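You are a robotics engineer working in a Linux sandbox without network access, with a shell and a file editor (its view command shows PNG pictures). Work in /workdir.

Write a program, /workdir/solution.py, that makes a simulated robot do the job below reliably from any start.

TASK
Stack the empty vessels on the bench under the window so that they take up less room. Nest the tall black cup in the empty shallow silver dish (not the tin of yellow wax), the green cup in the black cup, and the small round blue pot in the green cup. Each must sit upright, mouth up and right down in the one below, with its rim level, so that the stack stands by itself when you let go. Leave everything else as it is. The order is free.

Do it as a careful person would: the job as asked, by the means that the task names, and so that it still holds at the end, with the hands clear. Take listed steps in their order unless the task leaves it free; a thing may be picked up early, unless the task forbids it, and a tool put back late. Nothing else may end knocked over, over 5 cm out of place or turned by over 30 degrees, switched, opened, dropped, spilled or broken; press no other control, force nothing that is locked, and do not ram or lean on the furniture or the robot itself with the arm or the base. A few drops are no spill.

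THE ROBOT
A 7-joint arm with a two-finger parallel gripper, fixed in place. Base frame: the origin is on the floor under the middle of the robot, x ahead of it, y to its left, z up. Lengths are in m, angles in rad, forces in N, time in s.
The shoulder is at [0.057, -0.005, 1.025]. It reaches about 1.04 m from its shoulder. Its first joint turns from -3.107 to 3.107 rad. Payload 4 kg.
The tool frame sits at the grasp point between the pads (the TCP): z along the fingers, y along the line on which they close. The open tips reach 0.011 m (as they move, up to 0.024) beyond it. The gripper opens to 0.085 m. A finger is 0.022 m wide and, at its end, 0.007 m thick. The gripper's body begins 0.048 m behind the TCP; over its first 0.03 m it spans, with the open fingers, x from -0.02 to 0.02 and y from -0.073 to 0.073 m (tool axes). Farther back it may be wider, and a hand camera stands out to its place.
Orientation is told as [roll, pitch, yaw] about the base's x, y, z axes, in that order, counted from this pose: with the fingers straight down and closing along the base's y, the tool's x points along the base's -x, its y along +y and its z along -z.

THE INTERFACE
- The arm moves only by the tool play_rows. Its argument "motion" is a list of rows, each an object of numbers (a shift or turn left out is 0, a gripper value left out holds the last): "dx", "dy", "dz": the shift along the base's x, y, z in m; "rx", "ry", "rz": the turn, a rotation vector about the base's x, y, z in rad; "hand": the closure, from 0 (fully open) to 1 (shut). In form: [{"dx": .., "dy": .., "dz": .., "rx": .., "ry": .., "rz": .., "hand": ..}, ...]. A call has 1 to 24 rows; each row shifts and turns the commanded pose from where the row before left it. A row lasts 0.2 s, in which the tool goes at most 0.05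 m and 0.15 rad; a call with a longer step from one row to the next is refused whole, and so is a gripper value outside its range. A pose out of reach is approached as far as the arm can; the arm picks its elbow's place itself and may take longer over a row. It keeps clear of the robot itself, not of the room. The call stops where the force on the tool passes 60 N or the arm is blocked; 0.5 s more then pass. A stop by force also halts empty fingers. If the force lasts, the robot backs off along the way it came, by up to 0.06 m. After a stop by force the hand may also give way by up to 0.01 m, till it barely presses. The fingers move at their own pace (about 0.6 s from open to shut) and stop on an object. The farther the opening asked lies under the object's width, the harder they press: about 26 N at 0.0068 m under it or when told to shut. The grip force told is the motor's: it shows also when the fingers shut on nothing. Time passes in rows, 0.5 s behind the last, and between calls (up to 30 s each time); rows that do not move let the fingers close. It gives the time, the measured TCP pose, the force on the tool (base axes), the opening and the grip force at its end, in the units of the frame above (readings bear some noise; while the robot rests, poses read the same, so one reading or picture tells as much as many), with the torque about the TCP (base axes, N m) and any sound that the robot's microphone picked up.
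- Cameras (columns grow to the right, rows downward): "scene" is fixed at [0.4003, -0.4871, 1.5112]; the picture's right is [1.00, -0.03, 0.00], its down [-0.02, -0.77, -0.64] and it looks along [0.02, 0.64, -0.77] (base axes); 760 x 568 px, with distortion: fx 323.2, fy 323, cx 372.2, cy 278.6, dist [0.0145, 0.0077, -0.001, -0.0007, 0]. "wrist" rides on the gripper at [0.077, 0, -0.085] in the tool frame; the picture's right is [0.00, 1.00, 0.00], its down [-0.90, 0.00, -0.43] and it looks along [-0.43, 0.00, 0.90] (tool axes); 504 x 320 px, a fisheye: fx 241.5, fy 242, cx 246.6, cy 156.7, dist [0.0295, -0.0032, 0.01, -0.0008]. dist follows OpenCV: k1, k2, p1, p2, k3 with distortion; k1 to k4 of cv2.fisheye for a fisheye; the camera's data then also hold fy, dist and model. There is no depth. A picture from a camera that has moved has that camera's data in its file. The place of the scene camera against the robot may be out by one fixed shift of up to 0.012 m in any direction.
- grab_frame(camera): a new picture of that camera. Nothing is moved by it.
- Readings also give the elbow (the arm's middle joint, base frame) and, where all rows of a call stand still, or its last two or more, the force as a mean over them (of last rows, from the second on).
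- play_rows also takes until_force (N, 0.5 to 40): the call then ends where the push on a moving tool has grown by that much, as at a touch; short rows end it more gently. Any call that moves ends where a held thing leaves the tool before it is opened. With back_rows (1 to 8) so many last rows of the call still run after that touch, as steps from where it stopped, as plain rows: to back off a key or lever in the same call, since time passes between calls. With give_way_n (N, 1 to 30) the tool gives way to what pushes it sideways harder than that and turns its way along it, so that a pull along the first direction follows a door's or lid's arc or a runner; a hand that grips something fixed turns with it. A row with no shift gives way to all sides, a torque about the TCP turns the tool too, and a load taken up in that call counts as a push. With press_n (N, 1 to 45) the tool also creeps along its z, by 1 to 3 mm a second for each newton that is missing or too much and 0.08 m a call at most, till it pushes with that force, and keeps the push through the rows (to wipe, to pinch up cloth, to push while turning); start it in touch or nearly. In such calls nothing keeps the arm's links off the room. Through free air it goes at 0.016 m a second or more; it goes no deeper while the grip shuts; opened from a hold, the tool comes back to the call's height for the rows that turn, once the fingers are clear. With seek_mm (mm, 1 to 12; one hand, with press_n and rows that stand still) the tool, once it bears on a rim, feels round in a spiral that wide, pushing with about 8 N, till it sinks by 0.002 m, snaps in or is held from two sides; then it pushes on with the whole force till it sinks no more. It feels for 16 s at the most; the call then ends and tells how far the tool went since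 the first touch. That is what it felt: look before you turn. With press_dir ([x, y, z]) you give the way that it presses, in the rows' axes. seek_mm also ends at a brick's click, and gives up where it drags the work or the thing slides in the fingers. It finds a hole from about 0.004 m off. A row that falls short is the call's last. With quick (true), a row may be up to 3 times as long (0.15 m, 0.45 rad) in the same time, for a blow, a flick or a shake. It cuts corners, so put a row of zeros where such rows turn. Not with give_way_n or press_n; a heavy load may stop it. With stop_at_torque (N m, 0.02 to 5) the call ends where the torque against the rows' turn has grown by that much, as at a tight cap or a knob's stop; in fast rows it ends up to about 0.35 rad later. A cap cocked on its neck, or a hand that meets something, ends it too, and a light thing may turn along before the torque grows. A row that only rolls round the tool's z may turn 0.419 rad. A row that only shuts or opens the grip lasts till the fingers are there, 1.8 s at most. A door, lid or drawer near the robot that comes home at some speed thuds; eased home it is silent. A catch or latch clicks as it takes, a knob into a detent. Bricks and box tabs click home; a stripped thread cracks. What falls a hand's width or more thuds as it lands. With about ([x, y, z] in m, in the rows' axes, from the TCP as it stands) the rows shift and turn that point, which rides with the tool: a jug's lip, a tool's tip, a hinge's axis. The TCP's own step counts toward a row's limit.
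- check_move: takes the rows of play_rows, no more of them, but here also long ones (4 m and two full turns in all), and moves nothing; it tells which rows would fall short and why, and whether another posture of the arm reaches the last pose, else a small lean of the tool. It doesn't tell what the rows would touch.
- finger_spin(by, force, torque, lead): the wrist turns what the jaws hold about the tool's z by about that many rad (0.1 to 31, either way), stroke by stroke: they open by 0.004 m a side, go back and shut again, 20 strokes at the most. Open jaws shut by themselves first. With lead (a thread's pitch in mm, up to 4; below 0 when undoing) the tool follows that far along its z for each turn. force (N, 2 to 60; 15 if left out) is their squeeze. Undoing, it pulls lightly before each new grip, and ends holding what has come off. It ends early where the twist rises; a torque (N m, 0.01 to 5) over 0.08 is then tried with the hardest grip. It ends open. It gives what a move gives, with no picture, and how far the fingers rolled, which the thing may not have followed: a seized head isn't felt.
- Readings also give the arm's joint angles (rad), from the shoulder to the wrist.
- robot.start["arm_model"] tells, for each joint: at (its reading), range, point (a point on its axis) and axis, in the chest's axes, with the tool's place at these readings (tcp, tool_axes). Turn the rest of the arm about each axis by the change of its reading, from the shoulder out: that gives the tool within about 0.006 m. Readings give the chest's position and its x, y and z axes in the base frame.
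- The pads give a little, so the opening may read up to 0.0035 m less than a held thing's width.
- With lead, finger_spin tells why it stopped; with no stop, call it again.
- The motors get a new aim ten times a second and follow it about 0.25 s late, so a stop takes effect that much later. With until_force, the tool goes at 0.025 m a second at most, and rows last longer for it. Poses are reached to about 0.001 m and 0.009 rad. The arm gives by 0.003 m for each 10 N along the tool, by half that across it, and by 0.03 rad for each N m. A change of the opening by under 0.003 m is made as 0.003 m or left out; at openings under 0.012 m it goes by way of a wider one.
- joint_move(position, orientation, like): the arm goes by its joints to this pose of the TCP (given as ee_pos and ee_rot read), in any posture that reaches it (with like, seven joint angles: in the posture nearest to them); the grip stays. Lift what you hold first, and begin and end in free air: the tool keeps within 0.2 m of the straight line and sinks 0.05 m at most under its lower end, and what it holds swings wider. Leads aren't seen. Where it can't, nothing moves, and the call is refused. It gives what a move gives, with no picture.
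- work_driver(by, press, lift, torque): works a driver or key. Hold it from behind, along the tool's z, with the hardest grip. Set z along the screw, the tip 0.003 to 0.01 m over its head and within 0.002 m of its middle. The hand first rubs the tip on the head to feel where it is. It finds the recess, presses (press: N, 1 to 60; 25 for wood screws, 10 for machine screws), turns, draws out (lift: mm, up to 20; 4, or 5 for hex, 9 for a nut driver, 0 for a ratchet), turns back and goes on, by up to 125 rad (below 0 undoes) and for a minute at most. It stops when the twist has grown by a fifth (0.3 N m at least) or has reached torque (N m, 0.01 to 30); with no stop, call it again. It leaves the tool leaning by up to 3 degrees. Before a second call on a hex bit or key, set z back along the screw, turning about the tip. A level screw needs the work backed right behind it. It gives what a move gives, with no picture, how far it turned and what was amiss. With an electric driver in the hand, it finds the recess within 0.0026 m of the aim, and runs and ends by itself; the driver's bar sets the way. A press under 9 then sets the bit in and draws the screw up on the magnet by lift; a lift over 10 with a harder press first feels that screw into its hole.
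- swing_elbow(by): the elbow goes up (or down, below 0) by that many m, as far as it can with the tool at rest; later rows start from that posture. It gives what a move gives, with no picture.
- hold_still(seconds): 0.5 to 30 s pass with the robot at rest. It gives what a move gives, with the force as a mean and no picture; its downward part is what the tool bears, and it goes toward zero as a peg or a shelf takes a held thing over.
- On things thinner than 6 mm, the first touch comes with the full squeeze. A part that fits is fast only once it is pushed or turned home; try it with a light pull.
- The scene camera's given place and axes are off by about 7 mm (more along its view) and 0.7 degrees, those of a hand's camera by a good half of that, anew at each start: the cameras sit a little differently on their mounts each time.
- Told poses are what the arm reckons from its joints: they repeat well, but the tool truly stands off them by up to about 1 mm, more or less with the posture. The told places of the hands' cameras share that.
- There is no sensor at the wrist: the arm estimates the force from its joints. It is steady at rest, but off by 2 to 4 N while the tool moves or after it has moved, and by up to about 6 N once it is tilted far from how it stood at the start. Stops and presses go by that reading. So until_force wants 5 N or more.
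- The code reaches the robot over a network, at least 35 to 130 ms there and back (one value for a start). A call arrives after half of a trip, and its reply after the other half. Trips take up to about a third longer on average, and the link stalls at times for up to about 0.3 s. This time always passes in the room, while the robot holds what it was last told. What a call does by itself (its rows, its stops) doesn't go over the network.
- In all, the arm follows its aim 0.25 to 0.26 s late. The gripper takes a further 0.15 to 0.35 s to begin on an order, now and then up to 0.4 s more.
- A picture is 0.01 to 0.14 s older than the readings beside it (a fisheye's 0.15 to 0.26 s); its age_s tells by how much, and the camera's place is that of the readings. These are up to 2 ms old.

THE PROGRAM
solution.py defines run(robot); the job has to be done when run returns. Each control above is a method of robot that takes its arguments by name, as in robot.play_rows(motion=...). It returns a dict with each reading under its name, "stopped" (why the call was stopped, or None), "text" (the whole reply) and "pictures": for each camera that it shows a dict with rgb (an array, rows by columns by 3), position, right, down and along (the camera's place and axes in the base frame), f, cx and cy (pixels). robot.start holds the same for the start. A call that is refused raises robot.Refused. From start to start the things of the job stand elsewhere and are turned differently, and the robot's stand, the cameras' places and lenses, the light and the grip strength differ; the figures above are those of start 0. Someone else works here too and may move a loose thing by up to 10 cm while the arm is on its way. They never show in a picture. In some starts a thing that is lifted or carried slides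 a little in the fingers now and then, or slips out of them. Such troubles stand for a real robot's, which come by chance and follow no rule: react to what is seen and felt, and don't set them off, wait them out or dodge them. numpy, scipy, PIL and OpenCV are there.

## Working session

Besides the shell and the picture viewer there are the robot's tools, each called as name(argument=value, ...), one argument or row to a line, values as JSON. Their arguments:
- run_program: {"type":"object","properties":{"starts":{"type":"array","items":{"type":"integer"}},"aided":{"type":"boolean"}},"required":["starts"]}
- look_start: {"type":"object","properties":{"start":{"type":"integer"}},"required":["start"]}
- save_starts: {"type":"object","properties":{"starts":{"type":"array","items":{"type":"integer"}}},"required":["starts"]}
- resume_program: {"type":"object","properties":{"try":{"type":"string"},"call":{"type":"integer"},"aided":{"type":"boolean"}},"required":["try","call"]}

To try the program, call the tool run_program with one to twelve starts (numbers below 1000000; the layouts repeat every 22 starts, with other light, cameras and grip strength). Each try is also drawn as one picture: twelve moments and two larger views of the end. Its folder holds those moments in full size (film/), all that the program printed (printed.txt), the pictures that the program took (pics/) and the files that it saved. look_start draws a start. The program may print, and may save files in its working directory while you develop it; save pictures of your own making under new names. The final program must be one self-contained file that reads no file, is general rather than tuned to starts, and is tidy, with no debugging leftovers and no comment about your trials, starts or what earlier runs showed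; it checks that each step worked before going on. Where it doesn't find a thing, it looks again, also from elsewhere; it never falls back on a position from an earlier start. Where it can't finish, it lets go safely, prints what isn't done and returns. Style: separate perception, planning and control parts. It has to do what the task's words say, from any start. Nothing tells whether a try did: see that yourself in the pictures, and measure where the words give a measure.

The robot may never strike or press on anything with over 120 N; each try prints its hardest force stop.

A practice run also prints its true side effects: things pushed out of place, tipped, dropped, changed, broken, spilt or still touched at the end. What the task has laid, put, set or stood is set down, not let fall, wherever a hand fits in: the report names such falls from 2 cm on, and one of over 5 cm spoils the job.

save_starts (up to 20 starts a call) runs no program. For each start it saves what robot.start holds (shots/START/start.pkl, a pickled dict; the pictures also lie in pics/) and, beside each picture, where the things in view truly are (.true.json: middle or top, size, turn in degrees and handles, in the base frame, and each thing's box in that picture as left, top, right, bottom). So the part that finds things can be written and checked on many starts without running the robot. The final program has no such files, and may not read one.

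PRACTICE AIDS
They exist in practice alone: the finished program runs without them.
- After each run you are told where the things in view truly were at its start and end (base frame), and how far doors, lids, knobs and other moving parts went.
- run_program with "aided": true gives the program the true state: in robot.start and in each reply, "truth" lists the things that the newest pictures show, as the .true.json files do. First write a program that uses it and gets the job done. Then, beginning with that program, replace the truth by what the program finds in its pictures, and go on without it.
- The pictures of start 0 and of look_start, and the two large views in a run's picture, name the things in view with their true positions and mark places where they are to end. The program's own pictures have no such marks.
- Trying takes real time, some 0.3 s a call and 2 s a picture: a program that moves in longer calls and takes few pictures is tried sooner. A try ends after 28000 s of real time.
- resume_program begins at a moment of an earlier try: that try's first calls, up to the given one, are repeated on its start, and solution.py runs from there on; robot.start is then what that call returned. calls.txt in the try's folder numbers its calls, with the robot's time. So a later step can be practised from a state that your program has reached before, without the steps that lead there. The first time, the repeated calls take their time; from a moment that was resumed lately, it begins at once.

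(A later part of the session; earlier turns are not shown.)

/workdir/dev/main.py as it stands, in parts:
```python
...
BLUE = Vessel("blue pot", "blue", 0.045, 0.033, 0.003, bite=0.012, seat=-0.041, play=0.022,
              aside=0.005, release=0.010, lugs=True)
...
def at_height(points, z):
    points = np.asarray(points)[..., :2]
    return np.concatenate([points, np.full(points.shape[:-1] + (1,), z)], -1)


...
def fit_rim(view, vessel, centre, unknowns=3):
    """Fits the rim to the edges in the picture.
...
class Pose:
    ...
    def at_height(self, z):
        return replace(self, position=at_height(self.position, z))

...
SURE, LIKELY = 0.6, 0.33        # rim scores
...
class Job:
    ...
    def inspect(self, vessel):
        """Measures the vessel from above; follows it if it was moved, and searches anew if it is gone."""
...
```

```bash
cd /workdir && sed -n 380,900p dev/main.py; cat dev/wrap.py
```

```text
    """The shortest way round the mixer, no higher than it takes to pass over the other vessels.

    hang is how far the fingers, or what they hold, reach below the TCP.
    """
    def cost(poses):
        length = np.linalg.norm(np.diff([p.position for p in poses], axis=0), axis=1).sum()
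        return np.mean([crowding(p, mixer, {}) for p in poses]) + 5 * length

    way = min((swing(start, goal, tuck) for tuck in np.arange(0, 0.2, 0.015)), key=cost)
    track = np.array([p.position for p in way])
    tops = [rim[2] for rim in others.values() if apart(track, rim).min() < 0.22]
    cruise = max(goal.position[2], max(tops + [BENCH_Z + 0.04]) + 0.02 + hang)
    return [p.at_height(cruise) for p in way] + [goal]


# --------------------------------------------------------------------------------------------- control

OPENING = 0.03          # wide enough to straddle a wall, narrow enough to enter the pot
SURE, LIKELY = 0.6, 0.33        # rim scores
ATTEMPTS = 10


class Setback(Exception):
    """A step went wrong in a way that trying it again may mend."""


class Stuck(Exception):
    """The job can't go on."""


class Arm:
    """Moves the tool through poses and keeps the newest reading."""

    def __init__(self, robot):
        self.robot, self.reading = robot, robot.start

    @property
    def position(self):
        return np.array(self.reading["ee_pos"], float)

    @property
    def axes(self):
        return Rotation.from_euler("xyz", self.reading["ee_rot"]).as_matrix() @ FINGERS_DOWN

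    @property
    def opening(self):
        return self.reading["finger_gap"]

    @property
    def wrist_angle(self):
        return self.reading["joint angles"][6]

    @property
    def pose(self):
        """The present pose, with the yaw counted on as the last joint has turned."""
        roll, _, yaw = self.reading["ee_rot"]
        expected = yaw_for(self.position, self.wrist_angle)
        return Pose(self.position, expected + math.remainder(yaw - expected, 2 * math.pi), -roll)

    @property
    def pinching(self):
        return 0.0012 < self.opening < 0.013

    def follow(self, poses, step=0.035, opening=None, **guards):
        """Goes through the poses at an even pace; gives why it was stopped, or None."""
        knots = np.array([[*p.position, p.yaw, p.lean] for p in [self.pose, *poses]])
        changes = np.diff(knots, axis=0)
        effort = np.maximum(np.linalg.norm(changes[:, :3], axis=1) / step,
                            np.linalg.norm(changes[:, 3:], axis=1) / 0.125)
        progress = np.append(0, np.cumsum(effort + 1e-9))
        position, axes, rows = self.position, self.axes, []
        for mark in np.linspace(0, progress[-1], math.ceil(progress[-1]) + 1)[1:]:
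            knot = np.array([np.interp(mark, progress, column) for column in knots.T])
            pose = Pose(knot[:3], *knot[3:])
            turn = Rotation.from_matrix(pose.axes @ axes.T).as_rotvec()
            turn *= min(1.0, 0.149 / (np.linalg.norm(turn) + 1e-9))
            row = dict(zip(("dx", "dy", "dz", "rx", "ry", "rz"), map(float, [*(pose.position - position), *turn])))
            rows.append(row if opening is None else {**row, "hand": 1 - opening / 0.085})
            position, axes = pose.position, Rotation.from_rotvec(turn).as_matrix() @ axes
        for first in range(0, len(rows), 24):
            self.reading = self.robot.play_rows(motion=rows[first:first + 24], **guards)
            if self.reading["stopped"]:
                break
        return self.reading["stopped"]

    def move(self, poses, **options):
        """Goes through free air."""
        stopped = self.follow(poses, **options)
        if stopped:
            raise Setback(stopped)

    def feel(self, pose):
        """Goes slowly towards a pose; tells whether something was touched on the way."""
        return self.follow([pose], step=0.008, until_force=6) is not None

    def grip(self, opening):
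        self.reading = self.robot.play_rows(motion=[{"hand": 1 - opening / 0.085}])
        if abs(self.opening - opening) > (0.013 if opening == 0 else 0.004):
            self.wait(0.6)

    def wait(self, seconds):
        self.reading = self.robot.hold_still(seconds=seconds)

    def picture(self, camera):
        return self.robot.grab_frame(camera=camera)["pictures"][camera]


class Job:
    """Looks, picks, places and checks, and keeps what is known of the bench."""

    def __init__(self, robot):
        self.arm = Arm(robot)
        self.mixer = MixerMap()
        self.rims = {}              # vessel: the centre of its rim, as last seen
        self.measured = {}          # vessel: the close picture that gave its rim, while that still holds
        self.misses = []            # (vessel, place) where a close look did not find it
        self.height_errors = []     # how much too high the hand's camera has seen standing rims
        self.held = None            # the vessel in the fingers
        self.hold = None            # the centre of its rim, in tool axes
        self.taken_at = None        # the pose in which it was pinched
        self.done = []

    # Looking

    @property
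    def height_error(self):
        return float(np.median(self.height_errors)) if self.height_errors else 0.0

    @property
    def held_rim(self):
        return self.arm.position + self.arm.axes @ self.hold

    def view(self):
        arm = self.arm
        return View(arm.picture("wrist"), (arm.position, arm.axes, arm.opening), self.height_error)

    def heights(self, vessel):
        """The heights at which the vessel's rim may be: where it was last seen or left, or on the bench."""
        last = self.rims[vessel][2] if vessel in self.rims else vessel.standing
        return [last, vessel.standing] if last > vessel.standing + 0.008 else [last]

    def survey(self, wanted):
        """Finds vessels roughly: where the fixed camera suggests, or else along the whole bench."""
        grid = level_grid(*AREA)
        scene = View(self.arm.picture("scene"))
        hints, directions = {}, []
        for vessel in wanted:
            for z in self.heights(vessel):
                scores = rim_map(scene, vessel, grid, z) * self.worth_a_look(vessel, grid)
                hints[vessel, z] = ndimage.maximum_filter(scores, round(0.07 / CELL))
                directions.append(bearing(peak(scores, grid, z)[1]))
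        for first, last in (np.clip([min(directions), max(directions) + 0.1], *BEARINGS), BEARINGS):
            found = self.sweep(first, last, hints, grid)
            self.rims.update(found)
            if len(found) == len(wanted):
                return
        raise Stuck("found no upright " + ", no ".join(v.label for v in wanted if v not in found))

    def worth_a_look(self, vessel, grid):
        cells = (apart(grid, SHOULDER) > 0.22) & (apart(grid, SHOULDER) < 0.85)
        for missed, place in self.misses:
            if missed is vessel:
                cells &= apart(grid, place) > 0.04
        return cells

    def sweep(self, first, last, hints, grid):
        """Takes pictures along the ring; maps the mixer and gives the vessels that they show."""
        arm, best = self.arm, {}
        self.travel(ring_pose(first, arm.position[2], arm.wrist_angle))
        for direction in np.linspace(first, last, math.ceil((last - first) / 0.36) + 1):
            self.travel(ring_pose(direction))
            view = self.view()
            view.held = (self.held, self.held_rim) if self.held else None
            self.mixer.add(view)
            for (vessel, z), hint in hints.items():
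                scores = rim_map(view, vessel, grid, z) * self.worth_a_look(vessel, grid)
                rating, rim = peak(np.where(scores > 0.45, scores + 0.4 * hint, 0), grid, z)
                if rating > best.get(vessel, (0,))[0]:
                    best[vessel] = rating, rim
        return {vessel: rim for vessel, (_, rim) in best.items()}

    def glance(self, vessel):
        """Looks for the vessel round where it was; gives the rim's score and keeps what was seen."""
        view = self.view()
        sightings = [spot_rim(view, vessel, at_height(self.rims[vessel], z), 0.13) for z in self.heights(vessel)]
        best, rough = max(sightings, key=lambda sighting: sighting[0])
        if best >= SURE:
            fits = [(fit_rim(view, vessel, rim), rim[2]) for score, rim in sightings if score >= SURE]
            fit, height = max(fits, key=lambda entry: entry[0].match)
            on_bench = height == vessel.standing and abs(fit.centre[2] - height) < 0.014
            if on_bench and vessel is not BLUE:     # its rim is too small to tell its distance well
                self.height_errors.append(self.height_error + fit.centre[2] - height)
            self.rims[vessel] = at_height(fit.centre, height) if on_bench else fit.centre
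            self.measured[vessel] = view
        elif best >= LIKELY:
            self.rims[vessel] = rough
        return best

    def inspect(self, vessel):
        """Measures the vessel from above; follows it if it was moved, and searches anew if it is gone."""
        for _ in range(3):
            for _ in range(4):
                expected = self.rims[vessel]
                self.travel(look_pose(vessel, expected, self.yaw_at(vessel, expected)))
                score = self.glance(vessel)
                if apart(self.rims[vessel], expected) < 0.02:
                    break
            if score >= SURE:
                return
            self.misses.append((vessel, self.rims[vessel]))
            self.survey([vessel])
        raise Stuck(f"can't make out the {vessel.label}")

    def check_hold(self):
        """Measures how the held vessel hangs; gives the picture, in which it then masks what lies behind."""
        vessel, view = self.held, self.view()
        if not self.arm.pinching:
            raise Setback(f"the {vessel.label} slipped out")
        score, rim = spot_rim(view, vessel, self.held_rim, 0.014, least_shown=0.4, by_colour=False)
        rim = fit_rim(view, vessel, rim).centre
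        if score < LIKELY or fit_rim(view, vessel, rim, unknowns=5).tilt > 0.14:
            raise Setback(f"the {vessel.label} hangs askew")
        self.hold = (rim - self.arm.position) @ self.arm.axes
        view.held = (vessel, rim)
        return view

    # Moving

    def yaw_at(self, vessel, rim, lugs=None):
        others = {v: r for v, r in self.rims.items() if v is not vessel and apart(r, rim) > 0.04}
        return choose_yaw(vessel, rim, self.mixer, others, lugs)

    def travel(self, goal):
        others = {v: r for v, r in self.rims.items() if v is not self.held}
        hang = self.held.height + self.hold[2] if self.held else FINGER_TIP + 0.01
        way = route(self.arm.pose, goal, self.mixer, others, hang)
        self.arm.move(way, step=0.028 if self.held else 0.04, opening=None if self.held else OPENING)

    def pick(self, vessel):
        """Pinches the vessel's wall and lifts it a little."""
        arm = self.arm
        rim = self.rims[vessel]
        yaw = self.yaw_at(vessel, rim, lug_direction(self.measured[vessel], vessel, rim) if vessel.lugs else None)
        pinch = pinch_pose(vessel, rim, yaw)
        arm.move([look_pose(vessel, rim, yaw), pinch.shifted(-0.05 * pinch.axes[:, 2])])
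        if self.glance(vessel) < SURE or apart(self.rims[vessel], rim) > 0.012:
            raise Setback(f"the {vessel.label} was moved")
        pinch = pinch_pose(vessel, self.rims[vessel], yaw)
        arm.move([pinch.shifted(-(vessel.bite + 0.012) * pinch.axes[:, 2])])
        if arm.feel(pinch) and arm.position[2] > pinch.position[2] + 0.003:
            raise Setback(f"the fingers met the rim of the {vessel.label}")
        arm.grip(0.0)
        if not arm.pinching:
            raise Setback(f"the fingers missed the {vessel.label}")
        self.held, self.taken_at = vessel, pinch
        self.hold = (self.rims[vessel] - arm.position) @ arm.axes
        arm.move([pinch.shifted(0.02 * UP)], step=0.012)
        self.check_hold()
        if FINGER_TIP - self.hold[2] < 0.005:
            raise Setback(f"the {vessel.label} slid to the finger tips")

    def holding_pose(self, rim, yaw):
        """The pose that brings the held vessel's rim there, upright."""
        pose = Pose(rim, yaw, self.held.taper)
        return pose.shifted(-pose.axes @ self.hold)

    def line_up(self, target):
        """Brings the held vessel just over the target's mouth; gives the pose that seats it."""
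        vessel = self.held
        for _ in range(5):
            expected = self.rims[target]
            yaw = self.yaw_at(vessel, expected + vessel.seat * UP)
            self.travel(self.holding_pose(expected + (vessel.height + 0.022) * UP, yaw))
            view = self.check_hold()
            score, rim = spot_rim(view, target, expected, 0.012, least_shown=0.3, by_colour=False)
            if score >= 0.45:
                rim = fit_rim(view, target, rim, unknowns=2).centre
                self.rims[target] = (rim + expected) / 2 if apart(rim, expected) < 0.005 else rim
                break
            score, self.rims[target] = spot_rim(view, target, expected, 0.13, least_shown=0.5)
            if score < SURE:
                self.rims[target] = expected
                self.survey([target])
                if apart(self.rims[target], expected) < 0.012:
                    self.rims[target] = expected
                    self.travel(self.holding_pose(expected + (vessel.height + 0.022) * UP, yaw))
                    self.check_hold()
                    break
        else:
            del self.measured[target]
            raise Setback(f"the {target.label} is not where it was")
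        seated = self.holding_pose(self.rims[target] + vessel.seat * UP, yaw)
        return seated.shifted(-vessel.aside * seated.side)

    def place(self, target):
        """Lowers the held vessel into the target until it bears, and lets go."""
        arm, vessel = self.arm, self.held
        for _ in range(3):
            seated = self.line_up(target)
            above = seated.at_height(arm.position[2])
            arm.move([above])
            touched = arm.feel(seated.shifted(-0.008 * UP))
            proud = arm.position[2] - seated.position[2]
            if not arm.pinching or (touched and proud < vessel.play):
                break
            arm.move([above], step=0.015)
        else:
            del self.measured[target]
            raise Setback(f"the {vessel.label} does not go into the {target.label}")
        self.let_go(self.rims[target] + vessel.seat * UP)

    def let_go(self, rim):
        """Opens the fingers a little and draws them out upwards; the vessel's rim is then expected there."""
        arm, vessel = self.arm, self.held
        arm.grip(vessel.release)
        self.held, self.rims[vessel] = None, rim
        arm.move([arm.pose.at_height(max(arm.position[2] + 0.03, rim[2] + 0.09))], step=0.02)

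    def recover(self):
        """Ends with an empty hand above the bench; a vessel that is still held is set down where it stood."""
        arm, vessel = self.arm, self.held
        if vessel is None:
            arm.grip(OPENING)
            arm.move([arm.pose.at_height(max(arm.position[2], BENCH_Z + 0.18))], step=0.02)
            return
        if arm.pinching:
            if apart(arm.position, self.taken_at.position) > 0.01:
                self.travel(self.taken_at.shifted((self.rims[vessel][2] - vessel.standing + 0.1) * UP))
            arm.feel(self.taken_at.shifted(-0.005 * UP))
        self.let_go(self.resting_place(vessel))
        arm.wait(1.0)

    def resting_place(self, vessel):
        """Where the rim comes to rest if the vessel leaves the fingers here: in its target or on the bench."""
        target, rim = dict(STEPS)[vessel], self.held_rim
        if apart(rim, self.rims[target]) < 0.03:
            return self.rims[target] + vessel.seat * UP
        return at_height(rim, vessel.standing)

    # The job

    def sits_in(self, vessel, target):
        """Whether the vessel, as just measured, stands level and right down in the target."""
        view, rim = self.measured[vessel], self.rims[vessel]
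        proud = rim[2] - self.rims[target][2] - vessel.seat
        if apart(rim, self.rims[target]) > 0.01 + vessel.aside or not -0.012 < proud < vessel.play:
            return False
        if target is DISH:      # its floor is too thin to tell by height, so its rim must show round the foot
            view.held = (vessel, rim)
            score, _ = spot_rim(view, DISH, at_height(rim, DISH.standing), 0.01, least_shown=0.25, by_colour=False)
            view.held = None
            if score < LIKELY:
                return False
        return fit_rim(view, vessel, rim, unknowns=5).tilt < 0.12

    def nest(self, vessel, target):
        for _ in range(ATTEMPTS):
            try:
                if target not in self.measured:
                    self.inspect(target)
                self.inspect(vessel)
                if self.sits_in(vessel, target):
                    return
                if self.rims[vessel][2] < self.rims[target][2] and apart(self.rims[vessel], self.rims[target]) < 0.03:
                    raise Stuck(f"the {vessel.label} sits askew where the fingers can't take it again")
                self.pick(vessel)
                self.place(target)
            except Setback as setback:
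                print(f"Trying again: {setback}.")
                self.recover()
        raise Stuck(f"the {vessel.label} could not be put in")

    def do(self):
        self.survey(VESSELS)
        for vessel, target in STEPS:
            self.nest(vessel, target)
            self.done.append(vessel)

    def withdraw(self):
        self.recover()
        self.travel(ring_pose(bearing(self.arm.position), self.arm.position[2], self.arm.wrist_angle))


def run(robot):
    job = Job(robot)
    try:
        job.do()
    except (Stuck, Setback, robot.Refused) as trouble:
        print(f"Stopping: {trouble}.")
    try:
        job.withdraw()
    except (Setback, robot.Refused) as trouble:
        print(f"The hand could not withdraw: {trouble}.")
    for vessel, target in STEPS:
        print(f"{'Done' if vessel in job.done else 'Not done'}: the {vessel.label} in the {target.label}.")


# ---- development logging
import pickle as _pk, time as _tm
_run = run
_EV = []
_NM = {'mixing cup': BLACK, 'hard oil dish': DISH, 'plaster cup': GREEN, 'back box': BLUE}
class _Spy:
    def __init__(s, r): s.r = r; s.start = r.start; s.Refused = r.Refused; s.truth = {}; s.last = r.start; s.pics = []; s.note(r.start)
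    def note(s, rep):
        t = rep.get('truth') or []
        for x in (t.get('things', []) if isinstance(t, dict) else t): s.truth[x['name']] = x
        if 'ee_pos' in rep: s.last = rep
        return rep
    def __getattr__(s, n):
        def f(**k):
            rep = s.note(getattr(s.r, n)(**k)); l = s.last
            if n == 'grab_frame':
                import sys
                fr = sys._getframe(1); names = []
                while fr: names.append(fr.f_code.co_name); fr = fr.f_back
                tag = [x for x in names if x not in ('picture', 'view', 'g', 'f')][:2]
                s.pics.append(dict(tag=' '.join(tag), cam=k['camera'], pic=rep['pictures'][k['camera']], p=np.array(l['ee_pos']), rot=l['ee_rot'], gap=l['finger_gap'], truth=dict(s.truth)))
                _EV.append(f"  pic {len(s.pics)-1} {tag}")
            else:
                _EV.append(f"  {n} t={l['clock']} p={l['ee_pos']} r={l['ee_rot']} gap={l['finger_gap']} gf={l['grasp_force']} F={l['wrist_force']} q={l['joint angles']} {(l['stopped'] or '')[:70]}")
            return rep
        return f
def _tr(v):
    for n, w in _NM.items():
        if w is v and n in _S.truth:
            t = _S.truth[n]; return np.array([*t['centre'][:2], t['centre'][2] + v.height / 2]), t['tilt']
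    return None, None
def _log(name):
    f0 = globals()[name]
    def g(view, v, *a, **k):
        r = f0(view, v, *a, **k); t, tilt = _tr(v)
        c = r[1] if name == 'spot_rim' else r[0]
        e = '' if t is None else f" err={np.round(1000 * (c - t), 1)} tilt={tilt}"
        _EV.append(f"    {name} {v.colour} {np.round(c, 4)} {(r[0] if name == 'spot_rim' else r[1]):.2f} {'' if name == 'spot_rim' else round(r[2])} {a[1:]}{k}{e}")
        return r
    globals()[name] = g
_log('spot_rim'); _log('fit_rim')
def _meth(name):
    f0 = getattr(Job, name)
    def g(self, *a, **k):
        global _J
        _J = self
        _EV.append(f"{name} {[x.colour for x in a if isinstance(x, Vessel)]} truth " + ' '.join(f"{v.colour}{np.round(_tr(v)[0], 3)}/{_tr(v)[1]}" for v in VESSELS if _tr(v)[0] is not None))
        r = f0(self, *a, **k)
        if name == 'survey': _EV.append('  -> ' + ' '.join(f"{v.colour}{np.round(x, 3)}" for v, x in self.rims.items()))
        return r
    setattr(Job, name, g)
for _n in ('survey', 'inspect', 'pick', 'place', 'let_go', 'recover'): _meth(_n)
def run(robot):
    global _S
    _S = _Spy(robot)
    try: _run(_S)
    finally:
        open('events.txt', 'w').write('\n'.join(_EV) + '\n')
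        _pk.dump(_S.pics, open('log.pkl', 'wb')); np.save('mixer.npy', _J.mixer.outside)
        print('t', _S.last['clock'], 'pics', len(_S.pics))
```

```bash
cd /workdir && ls runs | tr '\n' ' '; echo; for r in 011_start2 011_start6; do echo == $r; cat runs/$r/printed.txt | tail -8; ls runs/$r; done; grep -v "^  pic" runs/011_start2/events.txt | sed 's/F=.*q=\[.*\]//' | cut -c1-190 | sed -n '/^pick \[.green/,$p' | head -30
```

```text
003_start0 004_start0 005_start0 006_start0 007_start0 008_start0 009_start1 009_start10 009_start11 009_start12 009_start13 009_start15 009_start18 009_start19 009_start20 009_start35 009_start37 009_start7 010_start0 010_start9 011_start16 011_start17 011_start2 011_start4 011_start5 011_start6 
== 011_start2
Trying again: the fingers missed the black cup.
Trying again: stopped in row 12: the held thing left the tool; the commanded pose is now the measured one.
Stopping: can't make out the green cup.
Done: the black cup in the silver dish.
Not done: the green cup in the black cup.
Not done: the blue pot in the green cup.
t 115.8 pics 41
calls.txt
events.txt
film
film.png
log.pkl
mixer.npy
pics
printed.txt
solution.py
== 011_start6
Trying again: stopped in row 5: the held thing left the tool; the commanded pose is now the measured one.
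Stopping: the green cup sits askew where the fingers can't take it again.
Done: the black cup in the silver dish.
Not done: the green cup in the black cup.
Not done: the blue pot in the green cup.
t 86.4 pics 20
calls.txt
events.txt
film
film.png
log.pkl
mixer.npy
pics
printed.txt
solution.py
pick ['green'] truth silver[0.467 0.406 0.936]/0 black[0.469 0.403 1.014]/0 green[0.67  0.116 0.99 ]/0 blue[ 0.689 -0.028  0.946]/0
  play_rows t=54.4 p=[0.6186, 0.1219, 1.0496] r=[-0.1, -0.007, 1.541] gap=0.0299 gf=0.1  
    spot_rim green [0.6738 0.1199 0.99  ] 0.90  (0.13,){} err=[3.8 3.9 0. ] tilt=0
    fit_rim green [0.6735 0.119  0.9924] 0.00 111 (){} err=[3.5 3.  2.4] tilt=0
  play_rows t=55.6 p=[0.6211, 0.1209, 1.0246] r=[-0.098, 0.007, 1.541] gap=0.0299 gf=0.1  
  play_rows t=57.2 p=[0.6235, 0.1207, 0.9991] r=[-0.098, -0.006, 1.539] gap=0.0299 gf=0.1  
  play_rows t=58.7 p=[0.6237, 0.1205, 0.9998] r=[-0.101, -0.007, 1.539] gap=0.0048 gf=42.3  
  play_rows t=59.7 p=[0.6233, 0.1205, 1.0185] r=[-0.097, 0.005, 1.548] gap=0.0048 gf=42.6  
    spot_rim green [0.6771 0.1234 1.0085] 0.91  (0.014,){'least_shown': 0.4, 'by_colour': False} err=[ 4.1  6.4 -0.5] tilt=2
    fit_rim green [0.681  0.1232 1.0061] 0.00 77 (){} err=[ 8.   6.2 -2.9] tilt=2
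    fit_rim green [0.6769 0.1219 1.0101] 0.03 78 (){'unknowns': 5} err=[3.9 4.9 1.1] tilt=2
place ['black'] truth silver[0.467 0.406 0.936]/0 black[0.469 0.403 1.014]/0 green[0.673 0.117 1.009]/2 blue[ 0.689 -0.028  0.946]/0
  play_rows t=62.9 p=[0.5184, 0.2691, 1.1422] r=[-0.106, 0.003, 1.86] gap=0.0 gf=36.1  stopped in row 12: the held thing left the tool; the commanded pose is
recover [] truth silver[0.467 0.406 0.936]/0 black[0.469 0.403 1.014]/0 green[0.454 0.177 0.992]/84 blue[ 0.689 -0.028  0.946]/0
let_go [] truth silver[0.467 0.406 0.936]/0 black[0.469 0.403 1.014]/0 green[0.454 0.177 0.992]/84 blue[ 0.689 -0.028  0.946]/0
  play_rows t=64.5 p=[0.5184, 0.269, 1.1423] r=[-0.104, 0.002, 1.859] gap=0.0147 gf=0.0  
  play_rows t=65.6 p=[0.5177, 0.2687, 1.1723] r=[-0.104, 0.002, 1.859] gap=0.0147 gf=0.1  
  hold_still t=67.2 p=[0.5178, 0.2685, 1.1722] r=[-0.104, 0.002, 1.859] gap=0.0147 gf=0.1  
inspect ['green'] truth silver[0.467 0.406 0.936]/0 black[0.469 0.403 1.014]/0 green[0.454 0.177 0.992]/84 blue[ 0.689 -0.028  0.946]/0
  play_rows t=68.4 p=[0.5254, 0.2758, 1.0994] r=[-0.104, 0.003, 1.859] gap=0.0299 gf=0.0  
    spot_rim green [0.4785 0.2015 0.99  ] 0.04  (0.13,){} err=[24.5 24.5 -2. ] tilt=84
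survey [] truth silver[0.467 0.406 0.936]/0 black[0.469 0.403 1.014]/0 green[0.454 0.177 0.992]/84 blue[ 0.689 -0.028  0.946]/0
  play_rows t=70.7 p=[0.3324, 0.1349, 1.0996] r=[-0.005, -0.009, 1.752] gap=0.0299 gf=0.1  
  play_rows t=72.6 p=[0.3337, 0.1362, 1.2202] r=[0.007, 0.002, 2.045] gap=0.0299 gf=0.0  
  play_rows t=73.7 p=[0.3179, 0.1628, 1.2203] r=[0.0, 0.002, 2.143] gap=0.0299 gf=0.1  
  play_rows t=77.0 p=[0.2495, -0.2487, 1.2198] r=[0.0, 0.0, 0.677] gap=0.0299 gf=0.1  
  play_rows t=77.9 p=[0.2504, -0.2474, 1.2202] r=[-0.004, 0.003, 0.67] gap=0.0299 gf=0.1  
  play_rows t=80.2 p=[0.3189, -0.1696, 1.2207] r=[0.0, 0.001, 1.014] gap=0.0299 gf=0.1  
  play_rows t=82.8 p=[0.3613, -0.0704, 1.2195] r=[0.004, -0.003, 1.359] gap=0.0299 gf=0.0  
  play_rows t=84.5 p=[0.3643, 0.0351, 1.2201] r=[0.004, 0.0, 1.699] gap=0.0299 gf=0.1  
```

```bash
cd /workdir && grep -l -i "left the\|leaves\|slip" runs/*/printed.txt runs/*/calls.txt runs/*/events.txt 2>/dev/null; grep -h -i "left the\|has left" runs/*/printed.txt runs/*/events.txt | cut -c1-260 | head -20
```

```text
runs/009_start18/printed.txt
runs/009_start20/printed.txt
runs/011_start2/printed.txt
runs/011_start6/printed.txt
runs/011_start2/events.txt
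runs/011_start6/events.txt
   up t 35.6 plaster cup rel [  0.2 -27.  158.1] tilt 0 foot 0.901 gap 0.0 29.4 stopped in row 4: the held thing left the tool; the commanded pose is  []
stopped in row 4: the held thing left the tool; the commanded pose is now the measured one
   up t 48.6 plaster cup rel [ -3.6 -13.4 167.8] tilt 0 foot 0.9 gap 0.0 29.1 stopped in row 4: the held thing left the tool; the commanded pose is  []
stopped in row 4: the held thing left the tool; the commanded pose is now the measured one
   up t 15.7 mixing cup rel [  2.5 -20.7 162.9] tilt 0 foot 0.9 gap 0.0 29.9 stopped in row 3: the held thing left the tool; the commanded pose is  []
stopped in row 3: the held thing left the tool; the commanded pose is now the measured one
Trying again: stopped in row 12: the held thing left the tool; the commanded pose is now the measured one.
Trying again: stopped in row 5: the held thing left the tool; the commanded pose is now the measured one.
  play_rows t=62.9 p=[0.5184, 0.2691, 1.1422] r=[-0.106, 0.003, 1.86] gap=0.0 gf=36.1 F=[0.6, 3.3, 1.1] q=[0.499, 0.471, -0.093, 0.944, 0.075, 1.628, -1.852] stopped in row 12: the held thing left the tool; the commanded pose is
  play_rows t=33.4 p=[0.2755, 0.3638, 1.1287] r=[-0.084, 0.002, 2.353] gap=0.0 gf=26.2 F=[1.8, 0.1, -1.4] q=[1.038, 0.201, -0.016, 1.37, 0.026, 1.491, -1.843] stopped in row 5: the held thing left the tool; the commanded pose is 
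```

```bash
cd /workdir && cat dev/data.py; python3 - <<'E'
import json,glob,collections
d=collections.defaultdict(list)
for f in glob.glob('shots/*/pics/*scene.true.json')+glob.glob('shots/*/*scene.true.json'):
    t=json.load(open(f))
    t=t['things'] if isinstance(t,dict) else t
    for x in t: d[x['name']].append(x)
for k,v in d.items():
    print(k,len(v),{a:b for a,b in v[0].items() if a not in('name','box')})
E
```

```text
import pickle,json,glob,numpy as np
NAMES={'mixing cup':'black','hard oil dish':'dish','plaster cup':'green','back box':'blue'}
def shot(s):
    d=pickle.load(open(f'/workdir/shots/{s}/start.pkl','rb')); t={}
    for c in ('scene','wrist'):
        for x in json.load(open(f'/workdir/shots/{s}/pics/000_{c}.true.json'))['things']: t.setdefault(x['name'],x)
    return d,t
def logs(pat='009_*'):
    for f in sorted(glob.glob(f'/workdir/runs/{pat}/log.pkl')):
        yield f.split('/')[-2],pickle.load(open(f,'rb'))
mixing cup 40 {'centre': [0.421, 0.371, 0.955], 'size': [0.11, 0.107, 0.11], 'yaw': 135.0, 'tilt': 0, 'foot_top_z': [0.9, 1.01]}
hard oil dish 40 {'centre': [0.384, 0.112, 0.918], 'size': [0.11, 0.108, 0.036], 'yaw': 8.0, 'tilt': 0, 'foot_top_z': [0.9, 0.936]}
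plaster cup 40 {'centre': [0.432, -0.053, 0.945], 'size': [0.104, 0.101, 0.09], 'yaw': -73.0, 'tilt': 0, 'foot_top_z': [0.9, 0.99]}
back box 40 {'centre': [0.379, -0.276, 0.923], 'size': [0.068, 0.068, 0.045], 'yaw': -153.0, 'tilt': 0, 'foot_top_z': [0.9, 0.945]}
mixer paddle 19 {'centre': [0.63, 0.3, 1.172], 'moves': 'turns', 'axis': [0.0, 0.0, 1.0], 'pivot': [0.63, 0.3, 1.2], 'now': 0.0, 'shut_open': [0.0, 360.0]}
filler mixer head 18 {'centre': [0.659, 0.3, 1.394], 'handles': [[0.55, 0.3, 1.4]], 'moves': 'slides', 'axis': [0.0, 0.0, -1.0], 'now': 0.0, 'shut_open': [0.0, 0.17]}
filler mixer speed dial 14 {'centre': [0.423, 0.595, 0.98], 'handles': [[0.417, 0.59, 0.98]], 'moves': 'turns', 'axis': [0.71, 0.71, 0.0], 'pivot': [0.43, 0.602, 0.98], 'now': 0.0, 'shut_open': [0.0, 150.0]}
oil brush 13 {'centre': [0.516, 0.318, 0.908], 'size': [0.22, 0.051, 0.017], 'yaw': -41.0, 'tilt': 0, 'foot_top_z': [0.9, 0.917], 'handles': [[0.468, 0.36, 0.908]]}
wax sponge 4 {'centre': [0.672, 0.163, 0.916], 'corners': [[0.677, 0.109, 0.929], [0.723, 0.147, 0.903], [0.667, 0.216, 0.903], [0.62, 0.179, 0.903]], 'top_z': 0.932}
```

View /workdir/start0/pics/000_scene.png

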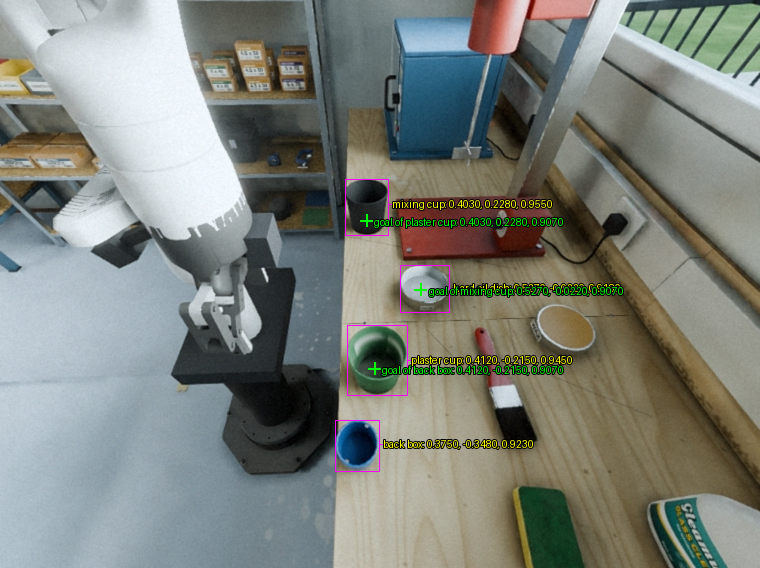

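```bash
cd /workdir && python3 - <<'E'
s=open('dev/main.py').read()
old=s[s.index("        best, rough = max(sightings"):s.index("    def inspect(self")]
new='''        score, rough = max(sightings, key=lambda sighting: sighting[0])
        if score >= SURE:
            rim = fit_rim(view, vessel, rough).centre
            on_bench = rough[2] == vessel.standing and abs(rim[2] - rough[2]) < 0.014
            if on_bench and vessel is not BLUE:     # its rim is too small to tell its distance well
                self.height_errors.append(self.height_error + rim[2] - rough[2])
            self.rims[vessel] = at_height(rim, rough[2]) if on_bench else rim
            self.measured[vessel] = view
        elif score >= LIKELY:
            self.rims[vessel] = rough
        return score

'''
s=s.replace(old,new)
open('dev/main.py','w').write(s)
E
cat dev/main.py dev/wrap.py > solution.py; python3 -c "import solution"
```

```text
(no output)
```

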